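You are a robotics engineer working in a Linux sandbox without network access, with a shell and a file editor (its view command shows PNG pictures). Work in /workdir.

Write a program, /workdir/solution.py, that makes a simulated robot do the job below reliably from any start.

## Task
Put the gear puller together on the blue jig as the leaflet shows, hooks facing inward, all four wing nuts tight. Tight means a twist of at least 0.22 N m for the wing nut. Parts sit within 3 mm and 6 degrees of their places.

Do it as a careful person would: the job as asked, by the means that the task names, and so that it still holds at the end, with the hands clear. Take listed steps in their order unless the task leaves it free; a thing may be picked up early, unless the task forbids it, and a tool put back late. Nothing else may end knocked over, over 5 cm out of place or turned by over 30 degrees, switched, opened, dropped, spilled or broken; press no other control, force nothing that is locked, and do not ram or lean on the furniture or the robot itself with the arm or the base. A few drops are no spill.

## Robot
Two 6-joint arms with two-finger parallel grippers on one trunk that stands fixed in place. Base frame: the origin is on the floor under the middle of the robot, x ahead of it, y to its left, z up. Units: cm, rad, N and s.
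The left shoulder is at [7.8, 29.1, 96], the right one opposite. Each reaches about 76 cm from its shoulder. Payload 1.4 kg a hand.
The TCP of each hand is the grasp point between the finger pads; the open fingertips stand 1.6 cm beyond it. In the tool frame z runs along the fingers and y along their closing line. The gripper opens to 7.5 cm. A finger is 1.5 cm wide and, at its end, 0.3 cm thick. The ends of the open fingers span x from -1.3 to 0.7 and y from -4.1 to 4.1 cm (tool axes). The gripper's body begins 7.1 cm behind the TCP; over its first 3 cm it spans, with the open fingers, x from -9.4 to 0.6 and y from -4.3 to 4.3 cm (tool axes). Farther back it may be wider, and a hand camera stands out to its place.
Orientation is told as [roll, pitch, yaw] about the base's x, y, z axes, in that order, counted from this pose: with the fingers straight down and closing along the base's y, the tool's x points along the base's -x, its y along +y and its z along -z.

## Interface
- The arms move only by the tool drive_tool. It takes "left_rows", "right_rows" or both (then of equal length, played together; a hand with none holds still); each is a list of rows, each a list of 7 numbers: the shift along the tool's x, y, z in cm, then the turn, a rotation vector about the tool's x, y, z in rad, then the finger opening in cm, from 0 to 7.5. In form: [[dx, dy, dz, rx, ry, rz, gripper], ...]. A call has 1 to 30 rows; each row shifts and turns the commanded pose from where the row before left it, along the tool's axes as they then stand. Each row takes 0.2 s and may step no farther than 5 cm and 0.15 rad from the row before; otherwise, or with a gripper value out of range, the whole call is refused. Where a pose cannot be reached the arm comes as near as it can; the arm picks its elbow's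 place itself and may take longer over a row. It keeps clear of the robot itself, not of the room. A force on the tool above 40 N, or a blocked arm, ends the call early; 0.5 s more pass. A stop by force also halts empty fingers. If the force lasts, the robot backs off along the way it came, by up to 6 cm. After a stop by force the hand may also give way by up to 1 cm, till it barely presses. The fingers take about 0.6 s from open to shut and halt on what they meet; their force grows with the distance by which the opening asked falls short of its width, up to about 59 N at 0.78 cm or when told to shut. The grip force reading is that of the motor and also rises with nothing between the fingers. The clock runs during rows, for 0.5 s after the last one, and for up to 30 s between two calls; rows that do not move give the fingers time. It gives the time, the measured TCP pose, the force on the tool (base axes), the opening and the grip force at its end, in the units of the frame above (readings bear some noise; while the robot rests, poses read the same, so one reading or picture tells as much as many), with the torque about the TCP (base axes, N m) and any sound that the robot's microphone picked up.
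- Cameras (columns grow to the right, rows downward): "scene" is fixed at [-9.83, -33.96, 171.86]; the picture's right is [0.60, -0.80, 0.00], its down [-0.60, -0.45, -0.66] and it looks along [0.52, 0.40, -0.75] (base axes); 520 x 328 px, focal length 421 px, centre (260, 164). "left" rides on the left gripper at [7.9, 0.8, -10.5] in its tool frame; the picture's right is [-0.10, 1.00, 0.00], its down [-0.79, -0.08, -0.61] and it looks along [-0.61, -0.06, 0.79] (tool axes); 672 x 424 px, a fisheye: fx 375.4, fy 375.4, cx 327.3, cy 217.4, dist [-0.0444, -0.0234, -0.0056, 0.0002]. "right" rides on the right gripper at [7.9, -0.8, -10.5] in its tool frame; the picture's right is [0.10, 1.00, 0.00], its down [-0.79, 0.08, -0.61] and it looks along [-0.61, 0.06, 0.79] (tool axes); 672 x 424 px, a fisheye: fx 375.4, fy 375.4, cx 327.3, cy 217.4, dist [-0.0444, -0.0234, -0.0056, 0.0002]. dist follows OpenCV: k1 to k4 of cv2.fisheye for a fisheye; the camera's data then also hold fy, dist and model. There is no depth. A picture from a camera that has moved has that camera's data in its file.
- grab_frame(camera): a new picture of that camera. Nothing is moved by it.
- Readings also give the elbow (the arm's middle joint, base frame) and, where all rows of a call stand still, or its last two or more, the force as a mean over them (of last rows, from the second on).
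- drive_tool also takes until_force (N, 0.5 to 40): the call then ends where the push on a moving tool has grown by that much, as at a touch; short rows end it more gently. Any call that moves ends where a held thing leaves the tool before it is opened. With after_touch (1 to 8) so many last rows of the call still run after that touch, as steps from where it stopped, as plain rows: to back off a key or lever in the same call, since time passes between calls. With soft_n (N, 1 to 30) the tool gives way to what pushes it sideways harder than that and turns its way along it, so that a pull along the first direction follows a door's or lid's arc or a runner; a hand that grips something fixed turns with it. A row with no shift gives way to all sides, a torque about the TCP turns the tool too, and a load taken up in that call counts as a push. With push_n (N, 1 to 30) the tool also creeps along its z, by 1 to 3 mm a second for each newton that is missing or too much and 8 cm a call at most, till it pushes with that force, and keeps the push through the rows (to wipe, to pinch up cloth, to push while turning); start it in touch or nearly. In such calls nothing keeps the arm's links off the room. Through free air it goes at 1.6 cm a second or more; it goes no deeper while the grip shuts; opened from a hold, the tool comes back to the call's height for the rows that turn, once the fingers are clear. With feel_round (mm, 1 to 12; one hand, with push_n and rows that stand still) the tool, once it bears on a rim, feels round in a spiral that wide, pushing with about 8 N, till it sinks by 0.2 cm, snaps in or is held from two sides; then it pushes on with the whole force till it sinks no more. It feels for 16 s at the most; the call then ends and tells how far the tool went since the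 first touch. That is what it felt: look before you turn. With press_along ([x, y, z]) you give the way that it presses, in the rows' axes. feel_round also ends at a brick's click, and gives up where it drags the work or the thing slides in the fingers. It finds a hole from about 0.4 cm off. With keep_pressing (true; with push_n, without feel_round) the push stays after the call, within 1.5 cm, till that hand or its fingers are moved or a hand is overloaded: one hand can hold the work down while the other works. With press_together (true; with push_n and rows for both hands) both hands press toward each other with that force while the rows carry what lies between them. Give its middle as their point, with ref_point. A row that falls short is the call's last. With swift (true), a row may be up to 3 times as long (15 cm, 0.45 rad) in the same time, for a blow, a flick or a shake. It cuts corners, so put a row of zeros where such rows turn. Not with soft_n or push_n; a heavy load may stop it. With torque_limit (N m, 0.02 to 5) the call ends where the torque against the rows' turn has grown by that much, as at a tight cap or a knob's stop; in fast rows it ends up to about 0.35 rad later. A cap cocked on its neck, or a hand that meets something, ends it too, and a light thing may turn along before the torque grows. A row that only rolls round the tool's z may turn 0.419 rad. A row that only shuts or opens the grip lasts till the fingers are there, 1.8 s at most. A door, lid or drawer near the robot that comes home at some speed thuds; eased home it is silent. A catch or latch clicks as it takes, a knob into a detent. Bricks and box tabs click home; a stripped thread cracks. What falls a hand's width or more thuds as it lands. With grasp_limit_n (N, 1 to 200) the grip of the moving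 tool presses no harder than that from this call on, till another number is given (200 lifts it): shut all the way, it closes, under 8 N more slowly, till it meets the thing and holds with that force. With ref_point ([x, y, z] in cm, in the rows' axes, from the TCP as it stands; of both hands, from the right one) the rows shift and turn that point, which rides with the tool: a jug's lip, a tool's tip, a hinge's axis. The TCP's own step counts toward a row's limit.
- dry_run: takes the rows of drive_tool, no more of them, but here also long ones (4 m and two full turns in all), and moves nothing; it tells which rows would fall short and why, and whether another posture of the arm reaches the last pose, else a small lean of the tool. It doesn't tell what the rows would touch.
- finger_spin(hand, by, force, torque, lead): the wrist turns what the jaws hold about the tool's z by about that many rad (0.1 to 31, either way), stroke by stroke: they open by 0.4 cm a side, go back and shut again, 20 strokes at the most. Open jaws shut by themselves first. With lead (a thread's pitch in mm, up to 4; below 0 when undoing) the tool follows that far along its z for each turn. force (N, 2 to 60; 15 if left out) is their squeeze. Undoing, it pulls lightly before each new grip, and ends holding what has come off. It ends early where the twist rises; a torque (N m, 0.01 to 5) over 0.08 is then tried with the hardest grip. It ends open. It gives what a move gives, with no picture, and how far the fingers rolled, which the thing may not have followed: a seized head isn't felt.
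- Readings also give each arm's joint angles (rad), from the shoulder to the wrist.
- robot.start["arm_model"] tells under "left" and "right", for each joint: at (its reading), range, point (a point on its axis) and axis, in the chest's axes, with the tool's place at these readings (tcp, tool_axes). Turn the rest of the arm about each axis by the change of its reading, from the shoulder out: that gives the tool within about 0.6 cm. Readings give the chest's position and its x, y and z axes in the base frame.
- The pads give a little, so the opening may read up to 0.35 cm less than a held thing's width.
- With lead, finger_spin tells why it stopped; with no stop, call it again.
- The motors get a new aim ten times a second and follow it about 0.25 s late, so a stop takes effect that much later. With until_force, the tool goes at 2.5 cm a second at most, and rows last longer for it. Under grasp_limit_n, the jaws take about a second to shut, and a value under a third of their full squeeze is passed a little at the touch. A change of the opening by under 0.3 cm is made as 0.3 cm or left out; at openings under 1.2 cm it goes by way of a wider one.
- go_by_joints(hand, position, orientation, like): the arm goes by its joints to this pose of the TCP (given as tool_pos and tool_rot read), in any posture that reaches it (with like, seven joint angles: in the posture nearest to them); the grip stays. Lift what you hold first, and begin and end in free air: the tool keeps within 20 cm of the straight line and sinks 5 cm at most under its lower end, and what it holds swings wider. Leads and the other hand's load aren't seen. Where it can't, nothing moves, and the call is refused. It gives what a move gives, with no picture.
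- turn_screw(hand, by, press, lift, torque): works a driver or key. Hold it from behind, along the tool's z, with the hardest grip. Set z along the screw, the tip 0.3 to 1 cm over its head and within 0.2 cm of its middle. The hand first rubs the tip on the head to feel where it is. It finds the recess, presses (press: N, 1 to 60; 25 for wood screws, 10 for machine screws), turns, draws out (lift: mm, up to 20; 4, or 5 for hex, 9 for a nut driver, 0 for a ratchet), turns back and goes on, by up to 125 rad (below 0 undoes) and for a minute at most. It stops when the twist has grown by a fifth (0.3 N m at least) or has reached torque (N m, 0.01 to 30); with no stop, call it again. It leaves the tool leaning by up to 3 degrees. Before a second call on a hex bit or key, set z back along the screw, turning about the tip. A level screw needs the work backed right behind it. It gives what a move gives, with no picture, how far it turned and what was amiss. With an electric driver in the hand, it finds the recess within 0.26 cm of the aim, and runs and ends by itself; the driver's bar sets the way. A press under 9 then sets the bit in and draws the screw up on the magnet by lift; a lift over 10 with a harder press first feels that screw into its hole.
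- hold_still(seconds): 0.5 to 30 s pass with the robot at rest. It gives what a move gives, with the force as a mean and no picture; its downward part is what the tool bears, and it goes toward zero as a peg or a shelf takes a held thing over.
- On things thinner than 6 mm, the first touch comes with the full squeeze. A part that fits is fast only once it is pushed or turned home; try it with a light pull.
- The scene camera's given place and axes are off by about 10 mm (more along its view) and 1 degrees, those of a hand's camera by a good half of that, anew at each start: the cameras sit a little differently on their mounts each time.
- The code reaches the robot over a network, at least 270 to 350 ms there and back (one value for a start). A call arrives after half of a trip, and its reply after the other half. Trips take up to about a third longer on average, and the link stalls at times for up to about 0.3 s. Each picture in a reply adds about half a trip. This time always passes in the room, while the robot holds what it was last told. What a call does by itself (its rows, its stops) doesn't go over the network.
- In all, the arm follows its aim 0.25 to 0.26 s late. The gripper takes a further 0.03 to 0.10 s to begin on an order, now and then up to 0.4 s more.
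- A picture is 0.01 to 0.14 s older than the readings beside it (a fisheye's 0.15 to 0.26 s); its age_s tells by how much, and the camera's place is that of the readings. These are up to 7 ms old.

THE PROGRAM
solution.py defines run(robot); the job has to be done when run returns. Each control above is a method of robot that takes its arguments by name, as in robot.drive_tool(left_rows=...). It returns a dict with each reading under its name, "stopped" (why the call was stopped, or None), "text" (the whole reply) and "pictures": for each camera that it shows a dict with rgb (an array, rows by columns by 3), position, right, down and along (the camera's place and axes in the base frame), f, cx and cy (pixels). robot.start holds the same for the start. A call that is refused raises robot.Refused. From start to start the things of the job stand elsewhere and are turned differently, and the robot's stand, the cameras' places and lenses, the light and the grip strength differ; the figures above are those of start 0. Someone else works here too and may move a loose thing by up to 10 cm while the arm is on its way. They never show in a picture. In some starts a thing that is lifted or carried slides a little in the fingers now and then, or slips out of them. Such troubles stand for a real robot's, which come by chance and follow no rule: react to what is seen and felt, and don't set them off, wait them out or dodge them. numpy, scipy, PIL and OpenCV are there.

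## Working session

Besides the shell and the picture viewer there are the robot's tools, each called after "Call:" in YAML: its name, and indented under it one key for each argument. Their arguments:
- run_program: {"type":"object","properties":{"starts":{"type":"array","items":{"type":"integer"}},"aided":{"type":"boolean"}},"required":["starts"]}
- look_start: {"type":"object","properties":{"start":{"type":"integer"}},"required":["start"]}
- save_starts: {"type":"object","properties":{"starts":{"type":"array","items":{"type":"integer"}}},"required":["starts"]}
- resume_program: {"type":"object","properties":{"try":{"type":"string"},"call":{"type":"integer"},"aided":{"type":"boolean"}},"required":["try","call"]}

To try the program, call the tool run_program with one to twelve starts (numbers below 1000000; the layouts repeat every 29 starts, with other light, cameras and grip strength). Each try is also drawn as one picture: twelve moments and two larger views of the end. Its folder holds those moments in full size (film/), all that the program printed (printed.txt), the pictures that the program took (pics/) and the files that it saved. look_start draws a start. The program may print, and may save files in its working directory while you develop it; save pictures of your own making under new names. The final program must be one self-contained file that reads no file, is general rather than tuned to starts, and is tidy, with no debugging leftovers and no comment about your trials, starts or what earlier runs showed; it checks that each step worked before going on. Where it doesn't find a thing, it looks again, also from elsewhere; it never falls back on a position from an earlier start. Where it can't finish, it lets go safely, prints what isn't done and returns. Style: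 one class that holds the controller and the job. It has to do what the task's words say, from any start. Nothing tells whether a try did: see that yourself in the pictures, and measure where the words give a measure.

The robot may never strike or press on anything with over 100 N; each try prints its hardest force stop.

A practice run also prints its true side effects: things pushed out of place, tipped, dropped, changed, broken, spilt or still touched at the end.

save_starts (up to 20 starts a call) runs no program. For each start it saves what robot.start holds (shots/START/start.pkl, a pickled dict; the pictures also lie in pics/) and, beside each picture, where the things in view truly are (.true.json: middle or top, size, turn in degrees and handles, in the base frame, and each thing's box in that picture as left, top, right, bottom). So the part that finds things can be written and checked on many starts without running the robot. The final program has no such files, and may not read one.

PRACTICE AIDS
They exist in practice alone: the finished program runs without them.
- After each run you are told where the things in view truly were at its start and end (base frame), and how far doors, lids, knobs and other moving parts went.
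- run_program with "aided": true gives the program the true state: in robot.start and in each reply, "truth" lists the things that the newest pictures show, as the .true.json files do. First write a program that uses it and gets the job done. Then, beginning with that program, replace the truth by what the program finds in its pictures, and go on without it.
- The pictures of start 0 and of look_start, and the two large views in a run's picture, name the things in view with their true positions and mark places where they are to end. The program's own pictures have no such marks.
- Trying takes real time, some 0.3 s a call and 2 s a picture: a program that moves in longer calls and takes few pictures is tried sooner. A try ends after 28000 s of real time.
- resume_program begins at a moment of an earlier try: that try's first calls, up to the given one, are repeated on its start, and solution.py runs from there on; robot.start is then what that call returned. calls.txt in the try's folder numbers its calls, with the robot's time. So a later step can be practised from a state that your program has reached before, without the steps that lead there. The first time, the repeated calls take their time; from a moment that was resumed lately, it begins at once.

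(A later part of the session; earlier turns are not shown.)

View /workdir/tmp/a.png

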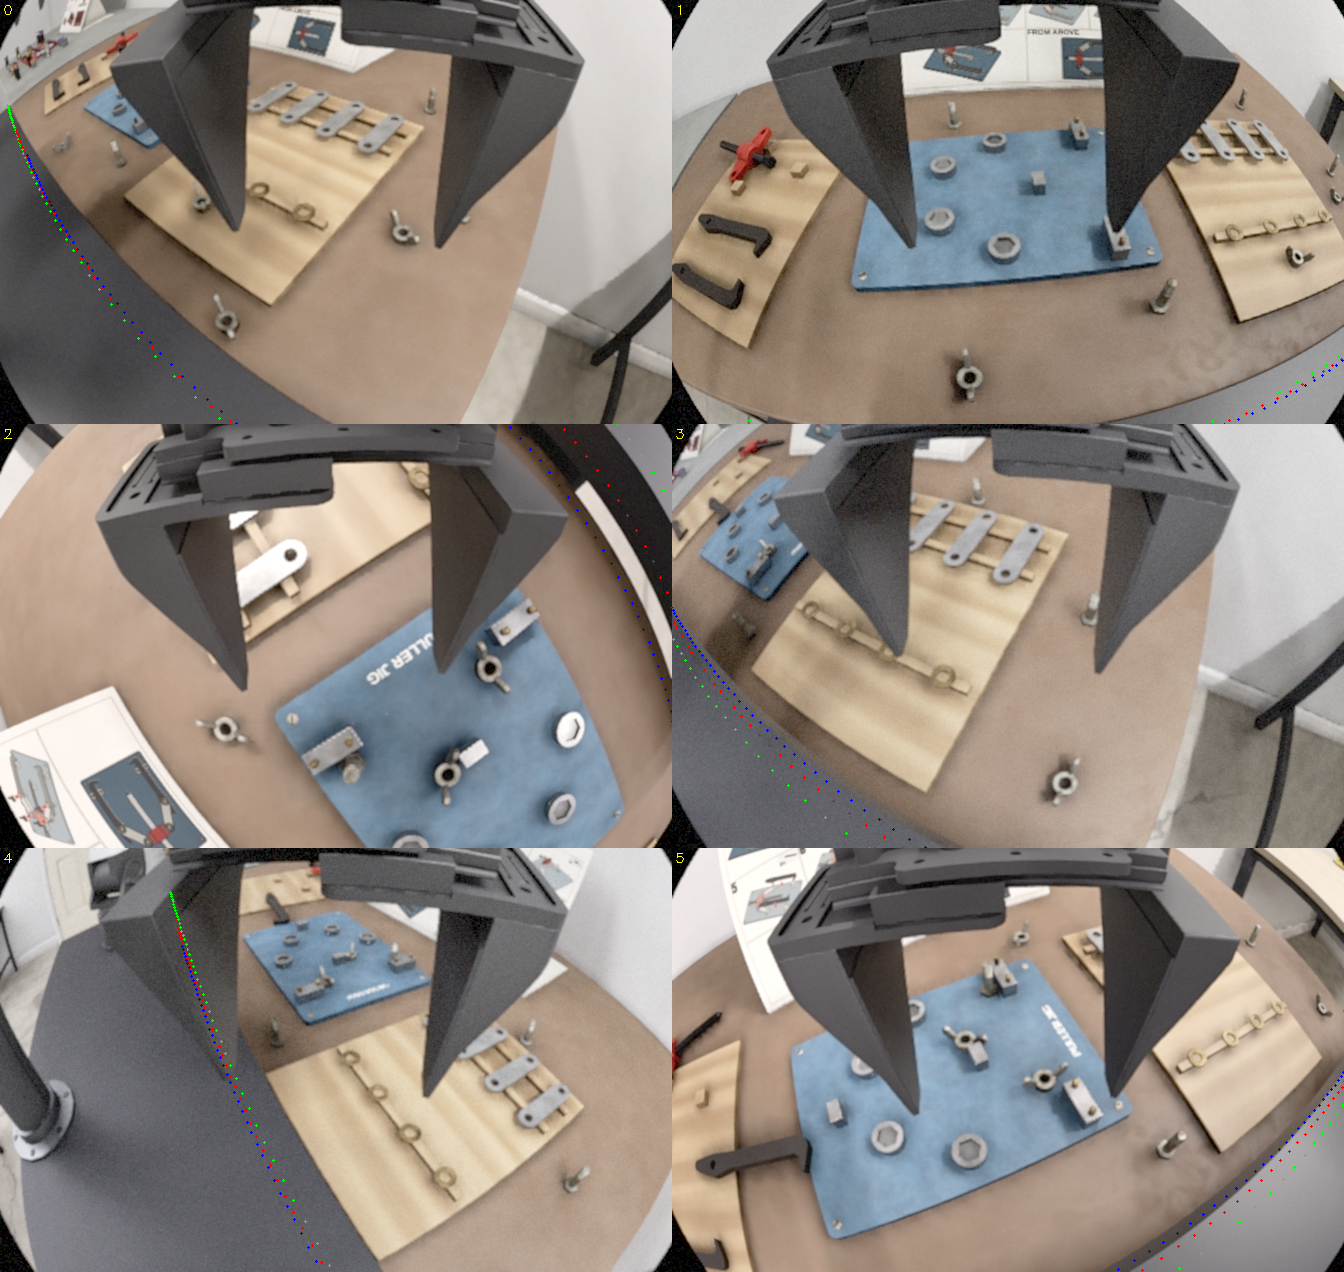

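```bash
cd /workdir; ls -la . src dev; wc -l src/*.py dev/*.py; cat dev/build.sh
```

```text
.:
total 140
drwxr-xr-x 11 agent agent  4096 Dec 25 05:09 .
drwxr-xr-x 22 root  root   4096 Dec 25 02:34 ..
drwxr-xr-x  2 agent agent  4096 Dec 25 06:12 __pycache__
drwxr-xr-x  2 agent agent  4096 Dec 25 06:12 dev
drwxr-xr-x  2 agent agent  4096 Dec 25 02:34 pics
drwxr-xr-x 58 agent agent  4096 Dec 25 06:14 runs
drwxr-xr-x 42 agent agent  4096 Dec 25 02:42 shots
-rw-r--r--  1 agent agent 93320 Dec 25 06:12 solution.py
drwxr-xr-x  2 agent agent  4096 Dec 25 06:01 src
drwxr-xr-x  2 agent agent  4096 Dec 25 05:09 src_ctx3
drwxr-xr-x  3 agent agent  4096 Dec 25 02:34 start0
drwxr-xr-x  2 agent agent  4096 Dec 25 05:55 tmp

dev:
total 144
drwxr-xr-x  2 agent agent 4096 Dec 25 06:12 .
drwxr-xr-x 11 agent agent 4096 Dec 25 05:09 ..
-rw-r--r--  1 agent agent 3105 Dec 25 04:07 aid.py
-rw-r--r--  1 agent agent 2848 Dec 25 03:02 ba.py
-rw-r--r--  1 agent agent  953 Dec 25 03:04 ba2.py
-rw-r--r--  1 agent agent 2775 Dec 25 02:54 base.py
-rwxr-xr-x  1 agent agent  231 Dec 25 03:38 build.sh
-rw-r--r--  1 agent agent 2973 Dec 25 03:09 cal.py
-rw-r--r--  1 agent agent 1507 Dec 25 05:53 data.py
-rw-r--r--  1 agent agent 2854 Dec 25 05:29 det.py
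-rw-r--r--  1 agent agent 2748 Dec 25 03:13 e1.py
-rw-r--r--  1 agent agent 1308 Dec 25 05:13 e10.py
-rw-r--r--  1 agent agent 1016 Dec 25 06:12 e11.py
-rw-r--r--  1 agent agent 3043 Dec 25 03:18 e2.py
-rw-r--r--  1 agent agent 3823 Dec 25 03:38 e3.py
-rw-r--r--  1 agent agent 2201 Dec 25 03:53 e4.py
-rw-r--r--  1 agent agent 2752 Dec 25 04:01 e5.py
-rw-r--r--  1 agent agent 1607 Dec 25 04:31 e6.py
-rw-r--r--  1 agent agent 2971 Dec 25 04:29 e7.py
-rw-r--r--  1 agent agent 2575 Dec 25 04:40 e8.py
-rw-r--r--  1 agent agent 3134 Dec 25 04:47 e9.py
-rw-r--r--  1 agent agent  956 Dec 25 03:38 fake.py
-rw-r--r--  1 agent agent 2393 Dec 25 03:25 fitshape.py
-rw-r--r--  1 agent agent 1014 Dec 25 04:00 fric.py
-rw-r--r--  1 agent agent 1856 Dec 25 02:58 geo.py
-rw-r--r--  1 agent agent 2252 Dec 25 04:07 hooks.py
-rw-r--r--  1 agent agent 3078 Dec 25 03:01 jigfit.py
-rw-r--r--  1 agent agent 1371 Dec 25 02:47 kin.py
-rw-r--r--  1 agent agent 1402 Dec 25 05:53 lib.py
-rw-r--r--  1 agent agent  788 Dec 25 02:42 mont.py
-rw-r--r--  1 agent agent 4072 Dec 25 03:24 offcal.py
-rw-r--r--  1 agent agent 1932 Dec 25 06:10 plansim.py
-rw-r--r--  1 agent agent  296 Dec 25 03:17 show.py
-rw-r--r--  1 agent agent 1099 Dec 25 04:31 steps.py
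-rw-r--r--  1 agent agent  750 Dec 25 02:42 truths.py
-rw-r--r--  1 agent agent  383 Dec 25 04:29 zoom.py

src:
total 112
drwxr-xr-x  2 agent agent  4096 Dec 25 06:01 .
drwxr-xr-x 11 agent agent  4096 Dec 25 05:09 ..
-rw-r--r--  1 agent agent 19185 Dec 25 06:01 a_geom.py
-rw-r--r--  1 agent agent 11289 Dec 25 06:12 b_shapes.py
-rw-r--r--  1 agent agent  5337 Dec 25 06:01 c_arm.py
-rw-r--r--  1 agent agent 12286 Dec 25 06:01 d_ctl.py
-rw-r--r--  1 agent agent  6695 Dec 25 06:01 e_cal.py
-rw-r--r--  1 agent agent 12410 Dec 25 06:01 e_see.py
-rw-r--r--  1 agent agent 10198 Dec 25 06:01 f_plan.py
-rw-r--r--  1 agent agent  3214 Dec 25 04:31 g_job.py
-rw-r--r--  1 agent agent  4694 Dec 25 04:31 h_place.py
-rw-r--r--  1 agent agent  1639 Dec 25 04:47 i_nut.py
   400 src/a_geom.py
   191 src/b_shapes.py
   100 src/c_arm.py
   228 src/d_ctl.py
   114 src/e_cal.py
   178 src/e_see.py
   147 src/f_plan.py
    54 src/g_job.py
    80 src/h_place.py
    26 src/i_nut.py
    41 dev/aid.py
    44 dev/ba.py
    13 dev/ba2.py
    48 dev/base.py
    42 dev/cal.py
    22 dev/data.py
    42 dev/det.py
    50 dev/e1.py
    22 dev/e10.py
    22 dev/e11.py
    58 dev/e2.py
    62 dev/e3.py
    36 dev/e4.py
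    45 dev/e5.py
    30 dev/e6.py
    42 dev/e7.py
    41 dev/e8.py
    49 dev/e9.py
    14 dev/fake.py
    38 dev/fitshape.py
    16 dev/fric.py
    37 dev/geo.py
    43 dev/hooks.py
    59 dev/jigfit.py
    30 dev/kin.py
    23 dev/lib.py
    15 dev/mont.py
    74 dev/offcal.py
    28 dev/plansim.py
     5 dev/show.py
    17 dev/steps.py
    13 dev/truths.py
     5 dev/zoom.py
  2644 total
#!/bin/bash
# usage: build.sh [experiment.py]
cd /workdir
if [ -n "$1" ]; then cat src/[a-y]_*.py dev/hooks.py dev/aid.py $1 > solution.py; else cat src/*.py > solution.py; fi
python3 -m py_compile solution.py && wc -l solution.py
```

```bash
cd /workdir; cat src/a_geom.py src/b_shapes.py
```

```text
"""Assembles the gear puller on its jig.  Lengths are in cm, angles in rad."""
from functools import cache, reduce
from itertools import compress, product
from types import SimpleNamespace

import cv2
import numpy as np
from scipy import ndimage
from scipy.spatial import cKDTree
from scipy.spatial.transform import Rotation

X, Y, Z = np.eye(3)


class Item(SimpleNamespace):
    """A plain record."""
    __eq__, __ne__, __hash__ = object.__eq__, object.__ne__, object.__hash__


# ---------------------------------------------------------------- frames

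def turn(vector):
    """Rotation matrix of a rotation vector."""
    return cv2.Rodrigues(np.asarray(vector, float))[0]


def rotvec(matrix):
    return Rotation.from_matrix(matrix).as_rotvec()


def frame(place=(0, 0, 0), axes=np.eye(3)):
    pose = np.eye(4)
    pose[:3, :3], pose[:3, 3] = axes, place
    return pose


def level(x, y, z, yaw=0.0):
    return frame((x, y, z), turn(Z * yaw))


def inverse(pose):
    return frame(-pose[:3, :3].T @ pose[:3, 3], pose[:3, :3].T)


def carry(pose, points):
    """Points given in a frame, in the axes that the frame is given in; for many frames, the points of each."""
    if pose.ndim > 2:
        return points @ np.swapaxes(pose[..., :3, :3], -1, -2) + pose[..., None, :3, 3]
    return np.asarray(points, float) @ pose[:3, :3].T + pose[:3, 3]


def nudge(step):
    return frame(step[:3], turn(step[3:]))


def gap(start, end):
    """Shift and turn that lead from one pose to another, in the first one's axes."""
    relative = inverse(start) @ end
    return np.r_[relative[:3, 3], rotvec(relative[:3, :3])]


def heading(pose):
    return np.arctan2(pose[1, 0], pose[0, 0])


def wrap(angle, period=2 * np.pi):
    return (angle + period / 2) % period - period / 2


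def unit(vectors):
    return vectors / (np.linalg.norm(vectors, axis=-1, keepdims=True) + 1e-12)


# ---------------------------------------------------------------- solids

def ring(radius, x=0.0, y=0.0, corners=28, start=0.0):
    angles = start + np.arange(corners) * 2 * np.pi / corners
    return np.c_[x + radius * np.cos(angles), y + radius * np.sin(angles)]


def hexagon(across_flats, x=0.0, y=0.0):
    """A hexagon with two of its flats facing along x."""
    return ring(across_flats / np.sqrt(3), x, y, 6, np.pi / 6)


def rounded(length, width, radius=0.0, x=0.0, y=0.0):
    """A rectangle with round corners."""
    points = []
    for k, (sx, sy) in enumerate([(1, 1), (-1, 1), (-1, -1), (1, -1)]):
        for a in (k + np.linspace(0, 1, 7 if radius else 1)) * np.pi / 2:
            point = (x + sx * (length / 2 - radius) + radius * np.cos(a),
                     y + sy * (width / 2 - radius) + radius * np.sin(a))
            if not points or np.hypot(*np.subtract(point, points[-1])) > 1e-6:
                points.append(point)
    return np.array(points[:-1] if np.allclose(points[0], points[-1]) else points)


def prism(outline, low, high, holes=(), pose=np.eye(4), step=0.2, foot=True, top=True, taper=1.0):
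    """An extruded outline: points along its edges, each with the two faces that meet there."""
    edges = []
    corners = carry(pose, np.vstack([np.c_[outline, np.full(len(outline), low)], np.c_[outline * taper, np.full(len(outline), high)]]))
    for loop, outward, scale in [(outline, 1, taper)] + [(hole, -1, 1.0) for hole in holes]:
        under = np.c_[loop, np.full(len(loop), low)]
        over = np.c_[np.multiply(loop, scale), np.full(len(loop), high)]
        along, rising = np.roll(under, -1, 0) - under, over - under
        walls = unit(np.cross(along, rising)) * np.sign(np.cross(under, along)[:, 2].sum()) * outward
        for corner, side, up, wall, before in zip(under, along, rising, walls, np.roll(walls, 1, 0)):
            edges.append((corner + up, side * scale, wall, Z, top))
            edges.append((corner, side, wall, -Z, foot))
            edges.append((corner, up, wall, before, wall @ before < 0.75))
    rows = []
    for start, side, one, other, sharp in edges:
        length = np.linalg.norm(side)
        count = max(1, round(length / step))
        for t in (np.arange(count) + 0.5) / count:
            rows.append(np.r_[carry(pose, start + t * side), pose[:3, :3] @ side / length,
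                              pose[:3, :3] @ one, pose[:3, :3] @ other, sharp, length / count])
    outline = np.multiply(outline, min(taper, 1))
    corner, far = outline.min(0), outline.max(0)
    inside = np.zeros(np.ceil((far - corner)[::-1] * 25).astype(int) + 1, np.uint8)
    cv2.fillPoly(inside, [np.round((np.asarray(loop) - corner) * 25).astype(np.int32) for loop in [outline, *holes]], 1)
    inside = cv2.erode(inside, np.ones((3, 3), np.uint8), borderValue=0)
    cells = (np.argwhere(inside[::7, ::7])[:, ::-1] * 7 / 25 + corner)[:400 if inside.size < 60000 else 0]
    faces = carry(pose, np.c_[np.tile(cells, (2, 1)), np.repeat([low, high], len(cells))])
    return Item(edges=np.array(rows), faces=faces, corners=corners, into=inverse(pose), inside=inside.astype(bool),
                low=np.r_[corner, low + 0.03], high=np.r_[far, high - 0.03])


def thin(points, spacing):
    return points[np.unique(np.floor(points / spacing + 0.37), axis=0, return_index=True)[1]]


def solid(*prisms):
    edges = np.vstack([part.edges for part in prisms])
    balls = [(*part.corners.mean(0), np.linalg.norm(part.corners - part.corners.mean(0), axis=1).max()) for part in prisms]
    return Item(prisms=prisms, balls=np.array(balls), points=edges[:, :3], along=edges[:, 3:6], one=edges[:, 6:9], other=edges[:, 9:12],
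                sharp=edges[:, 12] > 0, length=edges[:, 13], radius=np.linalg.norm(edges[:, :3], axis=1).max(),
                cloud=thin(np.vstack([edges[:, :3], *[part.faces for part in prisms]]), 0.15))


def hidden(points, eye, things):
    """Which points lie behind or inside one of the things, given as (solid, pose)."""
    covered = np.zeros(len(points), bool)
    if not len(points):
        return covered
    middle = points.mean(0)
    sight, size = unit(eye - middle), np.linalg.norm(points - middle, axis=1).max()
    for shape, pose in things:
        apart = np.linalg.norm(np.cross(carry(pose, shape.balls[:, :3]) - middle, sight), axis=1)
        back = inverse(pose)
        for part in compress(shape.prisms, apart < shape.balls[:, 3] + size):
            into = part.into @ back
            start = carry(into, points)
            way = carry(into, eye) - start
            way[np.abs(way) < 1e-9] = 1e-9
            a, b = (part.low - start) / way, (part.high - start) / way
            enter, leave = np.maximum(np.minimum(a, b).max(1), 0), np.minimum(np.maximum(a, b).min(1), 1)
            k = np.flatnonzero((enter < leave) & ~covered)
            if len(k):
                t = enter[k, None] + (leave - enter)[k, None] * np.linspace(0.02, 0.98, 8)
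                cell = np.round((start[k, None, :2] + t[..., None] * way[k, None, :2] - part.low[:2]) * 25).astype(int)
                covered[k] = part.inside[cell[..., 1], cell[..., 0]].any(1)
    return covered


# ---------------------------------------------------------------- pictures

def project(lens, points):
    """Pixels of points given in the camera's axes."""
    x, y, z = np.moveaxis(points, -1, 0)
    r = np.hypot(x, y) + 1e-9
    angle = np.minimum(np.arctan2(r, z), 1.35)
    scale = lens.f * angle * np.polyval([*lens.dist[::-1], 1], angle ** 2) / r
    return np.stack([lens.cx + scale * x, lens.cy + scale * y], -1)


def rays(lens, pixels):
    """Unit directions, in the camera's axes, of pixels."""
    flat = (np.asarray(pixels, float) - (lens.cx, lens.cy)) / lens.f
    r = np.linalg.norm(flat, axis=-1, keepdims=True) + 1e-9
    angles = np.linspace(0, 1.35, 400)
    angle = np.interp(r, angles * np.polyval(np.r_[lens.dist[::-1], 1], angles ** 2), angles)
    return np.concatenate([flat / r * np.sin(angle), np.cos(angle)], -1)


def pixels_of(view, points):
    return project(view.lens, carry(inverse(view.pose), points))


def ground(view, pixels, height):
    """Where the rays of pixels meet a level plane."""
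    way = rays(view.lens, pixels) @ view.pose[:3, :3].T
    return view.pose[:3, 3] + way * ((height - view.pose[2, 3]) / np.minimum(way[..., 2:], -1e-3))


def sample(image, pixels, mode=cv2.INTER_LINEAR):
    """Values of an image at any array of pixels; zero outside it."""
    flat = pixels.reshape(-1, 2).astype(np.float32)
    padded = np.zeros((-(-max(len(flat), 1) // 1024) * 1024, 2), np.float32)
    padded[:len(flat)] = flat
    values = cv2.remap(image, padded.reshape(-1, 1024, 2), None, mode)
    return values.reshape(-1, *image.shape[2:])[:len(flat)].reshape(pixels.shape[:-1] + image.shape[2:])


def make_view(picture, pose):
    """A picture with its lens, its pose and the layers that edges are sought in."""
    lens = Item(f=picture['f'], cx=picture['cx'], cy=picture['cy'], dist=np.array(picture['dist']))
    rgb = cv2.GaussianBlur(picture['rgb'].astype(np.float32), (0, 0), 0.7)
    red, green, blue = np.moveaxis(rgb, -1, 0)
    grey = rgb.mean(2)
    layers = np.dstack([grey, cv2.GaussianBlur(red - blue, (0, 0), 0.6), cv2.GaussianBlur(green - (red + blue) / 2, (0, 0), 0.6)])
    usable = np.zeros(grey.shape, np.uint8)
    usable[4:-4, 4:-4] = 1
    rows, columns = np.indices(grey.shape)
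    usable[np.hypot(columns - lens.cx, rows - lens.cy) > 0.93 * lens.f] = 0
    return Item(lens=lens, pose=pose, rgb=rgb, layers=layers, usable=usable)


def outline(view, shape, pose, others=()):
    """Which of a shape's edge points show in a view."""
    eye = view.pose[:3, 3]
    sight = carry(inverse(pose), eye) - shape.points
    one, other = np.sum(sight * shape.one, 1) > 0, np.sum(sight * shape.other, 1) > 0
    k = np.flatnonzero((one != other) | (one & shape.sharp))
    k = k[sample(view.usable, pixels_of(view, carry(pose, shape.points[k])), cv2.INTER_NEAREST) > 0]
    return k[~hidden(carry(pose, shape.points[k]), eye, [(shape, pose), *others])]


def paint(mask, view, corners, value, border=0):
    """Paints the picture of a convex body, widened by a border of pixels."""
    corners = np.vstack([corners, (corners[:, None] + corners[::len(corners) // 9 + 1]).reshape(-1, 3) / 2])
    hull = cv2.convexHull(np.round(pixels_of(view, corners)).astype(np.int32))
    cv2.fillPoly(mask, [hull], value)
    cv2.polylines(mask, [hull], True, value, 2 * border + 1)


def across(view, points, along):
    """Pixels of edge points, the normals there, and how many pixels a cm of edge covers."""
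    at = pixels_of(view, points)
    tangent = (pixels_of(view, points + 0.01 * along) - at) * 100
    scale = np.linalg.norm(tangent, axis=-1)
    return at, np.stack([tangent[..., 1], -tangent[..., 0]], -1) / (scale[..., None] + 1e-9), scale


def contrast(view, at, normals, offsets):
    """Edge strength, from 0 to 1, at offsets along the normals."""
    places = at[..., None, :] + normals[..., None, :] * offsets[:, None]
    ahead, behind = (sample(view.layers, places + side * normals[..., None, :]) for side in (0.8, -0.8))
    change = np.linalg.norm(ahead - behind, axis=-1)
    return change / (change + 5 + 0.05 * (ahead[..., 0] + behind[..., 0])), change


def edge_offsets(view, points, along, reach):
    """Seeks the picture's edge across each edge point: pixels, normals, pixels per cm, offsets and strengths."""
    at, normals, scale = across(view, points, along)
    offsets = np.arange(-reach - 0.5, reach + 0.6, 0.5)
    strength, change = contrast(view, at, normals, offsets)
    peaks = (change[:, 1:-1] >= change[:, :-2]) & (change[:, 1:-1] > change[:, 2:])
    merit = peaks * strength[:, 1:-1] * np.exp(-0.5 * (offsets[1:-1] / reach) ** 2)
    k, best = np.arange(len(at)), merit.argmax(1) + 1
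    before, top, after = change[k, best - 1], change[k, best], change[k, best + 1]
    found = offsets[best] + 0.25 * np.clip((before - after) / np.minimum(before - 2 * top + after, -1e-6), -1, 1)
    return at, normals, scale, found, (merit.max(1) > 0) * strength[k, best]


def settle(views, shape, pose, pivot, spread, others=(), reaches=(6, 4, 3, 2.5, 2.5)):
    """Moves a shape about a pivot frame till its edges lie on those of the pictures.

    spread tells how far the start may be off along and about the pivot's axes.  Gives the pose,
    how uncertain it is, and the share of the edges that the pictures confirm.
    """
    spread, offset, moved = np.maximum(spread, 1e-6), inverse(pivot) @ pose, pivot
    steps = [np.eye(4)] + [nudge(step) for step in np.eye(6) * 1e-3]
    for number, reach in enumerate(reaches):
        if number % 2 == 0:
            visible = [(view, k) for view in views if len(k := outline(view, shape, moved @ offset, others)) >= 8]
        if not visible:
            return Item(pose=pose, match=0.0)
        columns = []
        for view, k in visible:
            points = np.array([carry(moved @ step @ offset, shape.points[k]) for step in steps])
            at, normals, scale, found, strength = edge_offsets(view, points[0], shape.along[k] @ (moved @ offset)[:3, :3].T, reach)
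            slope = np.sum((pixels_of(view, points[1:]) - at) * normals, 2).T * 1e3 * spread
            columns.append((slope, found, strength, shape.length[k] * scale))
        slope, found, strength, span = map(np.concatenate, zip(*columns))
        prior, step = gap(pivot, moved) / spread, np.zeros(6)
        for width in (reach, 0.5 * reach, 0.3 * reach):
            weight = strength ** 2 * np.minimum(span, 6) / 4 / (1 + ((found - slope @ step) / width) ** 2) ** 2 / len(visible) ** 0.5
            normal = (slope.T * weight) @ slope + np.eye(6)
            step = np.linalg.solve(normal, (slope.T * weight) @ found - prior)
        moved = moved @ nudge(step * spread)
    confirmed = np.clip(strength * 2.5 - 0.4, 0, 1) * np.exp(-0.5 * (found - slope @ step) ** 2)
    return Item(pose=moved @ offset, match=float(confirmed @ span / span.sum()), doubt=np.linalg.inv(normal) * np.outer(spread, spread))


def slide(view, shape, pose, reach, others=(), count=1):
    """The shifts of a shape across the line of sight, up to reach pixels, that suit the picture best."""
    k = outline(view, shape, pose, others)
    if len(k) < 8:
        return []
    k = k[np.unique(np.linspace(0, len(k) - 1, 220).astype(int))]
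    points = carry(pose, shape.points[k])
    at, normals, scale = across(view, points, shape.along[k] @ pose[:3, :3].T)
    span = np.minimum(shape.length[k] * scale, 6)
    middle = points.mean(0)
    sight = middle - view.pose[:3, 3]
    sideways = unit(np.cross(sight, view.pose[:3, 1]))
    ways = np.array([sideways, unit(np.cross(sight, sideways))]) * np.linalg.norm(sight) / view.lens.f
    flow = np.stack([pixels_of(view, points + way) - at for way in ways])
    steps = np.arange(-reach, reach + 0.1, 1.5)
    grid = np.stack(np.meshgrid(steps, steps, indexing='ij'), -1)
    strength = contrast(view, at + np.einsum('abk,knc->abnc', grid, flow), normals, np.zeros(1))[0][..., 0]
    score = strength @ span / span.sum()
< truncated lines 314-323 >
...ivot) @ pose
        for shift in slide(views[0], shape, start, reach, others, 2):
            place = ground(views[0], pixels_of(views[0], pivot + shift[:3, 3]), pivot[2])
            fits.append(settle(views, shape, frame(place - pivot) @ start, frame(place), spread, others, (4, 3, 3, 2.5, 2.5)))
    return max(fits, key=lambda fit: fit.match)


# ---------------------------------------------------------------- the table from above

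CELL = 0.4
CELLS = np.stack(np.meshgrid(np.arange(10, 95, CELL), np.arange(-95, 105, CELL), indexing='ij'), -1)


def cell_of(points):
    """The index of the cells under points."""
    index = np.round((points[..., :2] - CELLS[0, 0]) / CELL).astype(int)
    return tuple(np.moveaxis(np.clip(index, 0, np.subtract(CELLS.shape[:2], 1)), -1, 0))


def disc(radius):
    return (np.hypot(*np.ogrid[-int(radius):int(radius) + 1, -int(radius):int(radius) + 1]) <= radius).astype(np.uint8)


def gather(views, verdicts, points, prior=1e-3):
    """The mean of the views' verdicts, which are pairs of pictures of a value and its weight, at points."""
    total, count = 0, prior
    for view, verdict in zip(views, verdicts):
        value, weight = np.moveaxis(sample(verdict, pixels_of(view, points)), -1, 0)
        weight = weight / (1 + (np.linalg.norm(points - view.pose[:3, 3], axis=-1) / 45) ** 6)
        total, count = total + weight * value, count + weight
    return (total / count).astype(np.float32)


def floor_plan(views, height, test):
    """The mean verdict of a colour test on each cell of a level plane."""
    verdicts = (np.dstack([test(view.rgb), view.usable]).astype(np.float32) for view in views)
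    return gather(views, verdicts, np.dstack([CELLS, np.broadcast_to(height, CELLS.shape[:2])]))


def inside(pose, size, places=CELLS):
    """Which places lie over or under a level rectangle."""
    return np.all(np.abs((places[..., :2] - pose[:2, 3]) @ pose[:2, :2]) < np.divide(size, 2), -1)


def best_patch(verdict, size, height):
    """The level pose of the rectangle whose verdict stands out most from that around it, and by how much."""
    options, cells = [], np.moveaxis(np.mgrid[-60:61, -60:61], 0, -1) * CELL
    for yaw in np.radians(range(-24, 25, 2)):
        core, wider = (inside(level(0, 0, 0, yaw), np.add(size, more), cells) for more in (0, 4))
        kernel = core / core.sum() - 0.5 * (wider & ~core) / (wider & ~core).sum()
        score = cv2.filter2D(verdict.astype(np.float32), -1, kernel, borderType=cv2.BORDER_CONSTANT)
        top = np.unravel_index(score.argmax(), score.shape)
        options.append((level(*CELLS[top], height, yaw), score[top] - 0.02 * abs(yaw)))
    return max(options, key=lambda option: option[1])


def best_line(verdict):
    """A level pose on the line, running about along y, over which a verdict adds up to most."""
    options = []
    for yaw in np.radians(np.arange(-12, 12.1, 0.5)):
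        sums = np.bincount(np.round(CELLS @ (np.cos(yaw), np.sin(yaw)) / CELL + 100).astype(int).ravel(), verdict.ravel())
        sums = ndimage.gaussian_filter1d(sums, 1)
        options.append((level(0, 0, 0, yaw) @ frame(X * (sums.argmax() - 100) * CELL), sums.max()))
    return max(options, key=lambda option: option[1])[0]


def tint(rgb):
    """About -0.4 on wood, 0 on steel, 0.7 on the jig's blue and below -1 on the yoke's red."""
    return np.log(rgb + 2) @ np.float32([-1.4, 1, 0.4])


def paleness(rgb):
    """Higher on the boards' light, yellow wood than on the table."""
    return np.log(rgb + 2) @ np.float32([-0.35, 1.1, -0.6])


def jig_colour(rgb):
    return np.interp(tint(rgb), (-0.2, -0.1, 0.3, 0.4), (-0.6, 0, 0, 1)) - 0.4 * (rgb.min(-1) > 170)


# ---------------------------------------------------------------- the things of the job

TABLE, BOARD, PLATE = 74.0, 74.9, 75.0
PITCH = 0.15
DETOUR = 3.0            # what it costs to put a part down on the way, in the units that plans are weighed in
JIG_SIZE, BOARD_SIZE = (21.17, 28.95), (31, 24)
POCKETS = [(7.8, 0.12), (4.0, 6.0), (-4.0, 6.0), (-7.8, 0.12)]
ALONG_Y = frame(axes=turn(-X * np.pi / 2))
UPRIGHT = frame(axes=turn(X * np.pi / 2))
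STANDING = np.eye(3)
FLIP = frame(axes=turn(Y * np.pi))


def bulk(part):
    """A prism that only hides things."""
    part.edges = part.edges[:0]
    return part


def jig_shape():
    """The jig, from the middle of its plate's top: y runs from the hooks' end to the yoke's."""
    parts = [prism(rounded(*JIG_SIZE, 0.8), -0.9, 0, step=0.6)]
    for x, y in POCKETS:
        parts += [prism(ring(1.405, x, y), 0, 1.17, [hexagon(1.74, x, y)], step=0.25), bulk(prism(ring(1.2, x, y), 0, 0.55))]
    for side in (1, -1):
        parts.append(prism(rounded(3.98, 1.6, 0, 8 * side, -10), 0, 1.76, step=0.3))
        for k in (1, -1):
            parts.append(prism(ring(0.29, 8 * side + 1.4 * k, -10, 10), 1.76, 2.53))
            parts.append(prism(ring(0.41, 9.39 * side, 13.3 * k, 12), 0, 0.1, foot=False))
    parts.append(bulk(prism(rounded(8.6, 1.6, 0, 0, -12.6), -0.1, 0)))
    return solid(*parts, *[prism(rounded(1.99, 1.19, 0, 0, y), 0, 1.65, step=0.3) for y in (10, -4)])


def board_shape(strips, height):
    return solid(prism(rounded(*BOARD_SIZE), -0.9, 0, step=0.6),
                 *[prism(rounded(length, width, 0, x, y), 0, height, step=0.3) for length, width, x, y in strips])


BOARDS = {'rack': board_shape([(0.88, 22, x, 0) for x in (7.2, 11.6, -6.2)], 0.78),
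          'board': board_shape([(1.7, 1.7, 4, 4.5), (1.7, 1.7, 12.8, 4.4), (1.7, 1.7, 8.4, -5.5)], 1.3)}
SLOTS = [(kind, level(x, y, 0.78)) for kind, x in (('link', 9.4), ('washer', -6.2)) for y in (8.7, 2.9, -2.9, -8.7)]


def bolt_shape():
    return solid(prism(hexagon(1.69), 0, 0.6, step=0.15), prism(ring(0.5, corners=20), 0.6, 2.62, step=0.15),
                 prism(ring(0.5, corners=20), 2.62, 3.97, foot=False, step=0.15))


def nut_shape():
    wing = np.array([(0.95, 0.05), (2.12, 1.3), (2.15, 1.88), (1.9, 2.16), (1.52, 2.09), (0.77, 1.04)])
    return solid(prism(ring(0.94), 0, 1.0, [ring(0.53, corners=20)], step=0.15),
                 *[prism(wing * (side, 1), -0.175, 0.175, pose=UPRIGHT, step=0.15) for side in (1, -1)])


def jaw_shape():
    """A jaw from the middle of its hole: the shank runs along -y and the hook points along -x."""
    edge = [(-2.5, -12.9), (-2.56, -12.55), (-1.05, -12.45), (-0.71, -11.9), (-0.7, -3.15), (-1.3, 0.05), (-0.32, 3.47),
            (-0.08, 3.8), (0.22, 3.9), (0.63, 3.83), (0.97, 3.48), (1.29, 0.05), (1.06, -3.1), (1.05, -12.4), (0.63, -13.29),
            (-0.25, -13.59)]
    return solid(prism(np.array(edge), -0.58, 0.58, [ring(0.545)], step=0.25))


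def yoke_shape():
    """The yoke from between its holes: the spindle's tip points along -y."""
    angles = np.linspace(-1.42, 1.42, 12)
    ear = np.vstack([(1.5, -1.58), np.c_[4 + 1.195 * np.cos(angles), 1.195 * np.sin(angles)], (1.5, 1.58)])
    return solid(*[prism(ear * (side, 1), -0.55, 0.55, [ring(0.535, 4 * side)]) for side in (1, -1)],
                 prism(ring(1.695), -1.82, 1.82, pose=ALONG_Y, taper=0.875),
                 prism(ring(0.655, corners=16), -11.95, 5.25, pose=ALONG_Y, step=0.3),
                 prism(ring(0.0655, corners=16), -12.85, -11.95, pose=ALONG_Y, taper=10),
                 prism(hexagon(1.61), 5.25, 6.95, pose=ALONG_Y))


def spins(count):
    return [level(0, 0, 0, 2 * np.pi * k / count) for k in range(count)]


def pinches(centres, yaws, width, leans=(0,)):
    """Places to grip: a frame whose y is the closing line, the width there and how ill it suits."""
    return [Item(pose=level(*centre, np.radians(yaw)) @ frame(axes=turn(X * np.radians(lean))), width=width, cost=cost + abs(lean) / 8)
            for *centre, cost in centres for yaw in yaws for lean in leans]


# Of each kind of part: its shape, the ways that it rests, how far it may lean at rest, from what lean it falls upright,
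# the turns that leave it alike, its mass in kg, its centre of mass, and where it is gripped and how far the fingers reach below that.
KINDS = {
    'bolt': Item(shape=bolt_shape(), count=4, rests=[STANDING, turn(Y * 1.69)], sway=0.1, topple=0.37, alike=spins(6),
                 mass=0.033, middle=(0, 0, 1.6), depths=(0.95, 0.48),
                 pinches=pinches([(0, 0, 2.5, 0), (0, 0, 3.2, 0.5)], range(0, 360, 15), 1.0) + pinches([(0, 0, 2, -8)], (0, 180), 3.97, (90,))),
    'link': Item(shape=solid(prism(rounded(9.4, 2.4, 1.2), 0, 0.5, [ring(0.53, 3.5), ring(0.53, -3.5)])),
                 count=4, rests=[STANDING], sway=0.08, topple=0, alike=spins(2), mass=0.08, middle=(0, 0, 0.25), depths=(0.45, 0.21),
                 pinches=pinches([(0, 0, 0.25, 0), (0.7, 0, 0.25, 0.6), (-0.7, 0, 0.25, 0.6)], (0, 180), 2.4)),
    'washer': Item(shape=solid(prism(ring(1.1), 0, 0.22, [ring(0.56)], step=0.15)),
                   count=4, rests=[STANDING], sway=0.1, topple=0, alike=spins(24), mass=0.005, middle=(0, 0, 0.1), depths=(0.5, 0.28, 0.08),
                   pinches=pinches([(0, 0, 0.11, 0)], range(0, 360, 15), 2.2)),
    'nut': Item(shape=nut_shape(), count=4, rests=[STANDING, turn(X * 2.13)], sway=0.2, topple=0.77, alike=spins(2),
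                mass=0.03, middle=(0, 0, 0.75), depths=(0.5, 0.3),
                pinches=pinches([(0, 0, 0.65, 0)], (0, 180), 1.88) + pinches([(0, 0, 0.65, 0.5)], (20, 160, 200, 340), 1.88)
                + pinches([(0, 0, 0.65, 1.5)], (40, 140, 220, 320), 1.88) + pinches([(0, 0, 1.6, 2.5)], (90, 270), 4.28)
                + pinches([(1.7, 0, 1.7, 8), (-1.7, 0, 1.7, 8)], (0, 180), 0.35)),
    'jaw': Item(shape=jaw_shape(), count=2, rests=[STANDING, FLIP[:3, :3]], sway=0.1, topple=0, alike=spins(1),
                mass=0.28, middle=(0, -4.8, 0), depths=(0.46, 0.28),
                pinches=pinches([(0.17, y, 0, 0.4 * abs(y + 4.6)) for y in (-4.6, -3.7, -5.6, -6.6, -7.6)], (90, 270), 1.75)
                + pinches([(0, 0.05, 0, 9)], (90, 270), 2.59) + pinches([(0.16, 2, 0, 12)], (84, 264), 1.95)
                + pinches([(-1.85, -12.85, 0, 15)], (-6.6, 173.4), 0.85)),
    'yoke': Item(shape=yoke_shape(), count=1, rests=[STANDING], sway=0.3, topple=0, alike=[np.eye(4), FLIP],
                 mass=0.5, middle=(0, -1.2, 0), depths=(0.95, 0.55, 0.3),
                 pinches=pinches([(0, -3.5, 0, 0), (0, -4.5, 0, 1.5), (0, 3.3, 0, 3)], (90, 270), 1.31, range(-40, 41, 8))),
}


def seats():
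    """The leaflet's steps in order, far side first: what goes where on the jig, and how far above that it first touches."""
    bars = [(np.add(one, other) / 2, np.arctan2(*np.subtract(one, other)[::-1])) for one, other in (POCKETS[:2], POCKETS[2:])]
    steps = [('bolt', level(x, y, 0.56), 0.61) for x, y in POCKETS]
    steps += [('link', level(*middle, 1.19, yaw), 3.35) for middle, yaw in bars]
    steps += [('yoke', level(0, POCKETS[1][1], 2.3), 2.8)]
    steps += [('jaw', level(*POCKETS[0], 2.31), 2.8), ('jaw', level(*POCKETS[3], 2.31) @ FLIP, 2.8)]
    steps += [('link', level(*middle, 2.9, yaw), 1.65) for middle, yaw in bars]
    steps += [('washer', level(x, y, 3.4), 1.15) for x, y in POCKETS]
    steps += [('nut', level(x, y, 3.62), 0.92) for x, y in POCKETS]
    return [Item(kind=kind, pose=pose, drop=drop, part=None) for kind, pose, drop in steps]


# ---------------------------------------------------------------- the hand

TIP, FRONT = 1.55, 0.58
FINGER = np.array([(-6.4, -10.5, 2.55), (-4.5, -9.7, 2.15), (-3.0, -5.0, 1.65), (-1.0, -2.45, 0.98), (TIP, -0.48, 0.33)])  # z, back, thickness
LENS = np.array([7.9, 0, -10.5])
DOWN = np.diag([-1.0, 1.0, -1.0])


def hand_gap(points, width, opening):
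    """How far points, in the tool's axes, lie from the hand while its fingers move between two openings."""
    x, y, z = points[..., 0], np.abs(points[..., 1]), points[..., 2]
    back, thick = np.interp(z, FINGER[:, 0], FINGER[:, 1]), np.interp(z, FINGER[:, 0], FINGER[:, 2])
    slant = np.where((z < -3) & (z > -4.5), 0.3, 0.7)
    fingers = reduce(np.maximum, [x - FRONT, (back - x) * slant, width / 2 - y, (y - opening / 2 - thick) * 0.95, z - TIP, -7 - z])
    body = reduce(np.maximum, [x - 1.0, -10.6 - x, y - np.maximum(5.2, opening / 2 + 2.6), z + 6.3, -11 - z])
    return np.minimum(np.minimum(fingers, body), np.linalg.norm(points - LENS, axis=-1) - 2.3)


def finger_corners(opening, side):
    """The four corners of each cross-section of a finger."""
    return np.array([[(x, side * (opening / 2 + y), z) for x in (FRONT, back) for y in (0, thick)] for z, back, thick in FINGER])


# Points on the hand and wrist: place, the radius to keep clear round it, and how it moves with the opening.
HAND = np.array([(*corner, 0.3 * (corner[2] < 0), side / 2) for side in (1, -1) for corner in finger_corners(0, side).reshape(-1, 3)]
                + [(*corner, 0.3, 0) for corner in product((1.0, -4.8, -10.6), (-5.2, 0, 5.2), (-6.3, -10.5))]
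                + [(*LENS, 2.6, 0), (4, 0, -12, 1.8, 0)] + [(-4.4, 0, z, 4.8, 0) for z in (-13, -17, -21)])


def hand_points(tools, opening):
    return carry(tools, HAND[:, :3] + np.multiply.outer(opening, HAND[:, 4])[..., None] * Y)


@cache
def grips_of(kind):
    """All ways to hold a kind of part: the tool's poses in the part's axes, the widths and the costs."""
    kind, found = KINDS[kind], []
    cloud, zs = thin(kind.shape.cloud, 0.25), np.linspace(-2, TIP, 143)
    pad = np.vstack([np.c_[np.interp(zs, FINGER[:, 0], FINGER[:, 1]), 0 * zs, zs], np.c_[0 * zs + FRONT, 0 * zs, zs],
                     np.linspace((FINGER[-1, 1], 0, TIP), (FRONT, 0, TIP), 40)])
    for rest, pinch, tilt, (rank, depth) in product(kind.rests, kind.pinches, np.radians(range(-45, 56, 5)), enumerate(kind.depths)):
        line, axes = pinch.pose[:3, 1], turn(-Y * tilt) @ DOWN
        if abs(rest[2] @ line) > (0.15 if kind.topple else 0.7):
            continue
        along = unit(np.cross(line, rest[2]))
        points = pad @ axes.T
        level_there = points[:, 2].min() + depth
        chord = points[points[:, 2] < level_there, 0]
        tool = frame(pinch.pose[:3, 3], np.c_[along, line, np.cross(along, line)]) @ frame((-(chord.min() + chord.max()) / 2, 0, -level_there), axes)
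        if hand_gap(carry(inverse(tool), cloud), pinch.width + 0.35, pinch.width + 0.35).min() > -0.02:
            found.append((tool, pinch.width, pinch.cost + 0.8 * rank))
    tools, widths, costs = map(np.array, zip(*found))
    return Item(tools=tools, widths=widths, costs=costs)


FINGER_SHAPE = solid(
    prism(np.vstack([FINGER[:, [2, 0]] + (0.04, 0.03), (-0.04, TIP + 0.03), (-0.04, -6.4)]), -0.5, FRONT + 0.04,
          pose=frame(axes=np.array([Y, Z, X]).T)),
    prism(np.vstack([FINGER[:, [1, 0]], (FRONT, TIP), (FRONT, -6.4)]), -0.35, 0.06, pose=UPRIGHT))


def likeness(kind, pose, other):
    """By how far two poses of a part differ, but for turns that leave it alike."""
    points = KINDS[kind].shape.cloud[::25]
    return min(np.linalg.norm(carry(pose @ alike, points) - carry(other, points), axis=1).max() for alike in KINDS[kind].alike)
```

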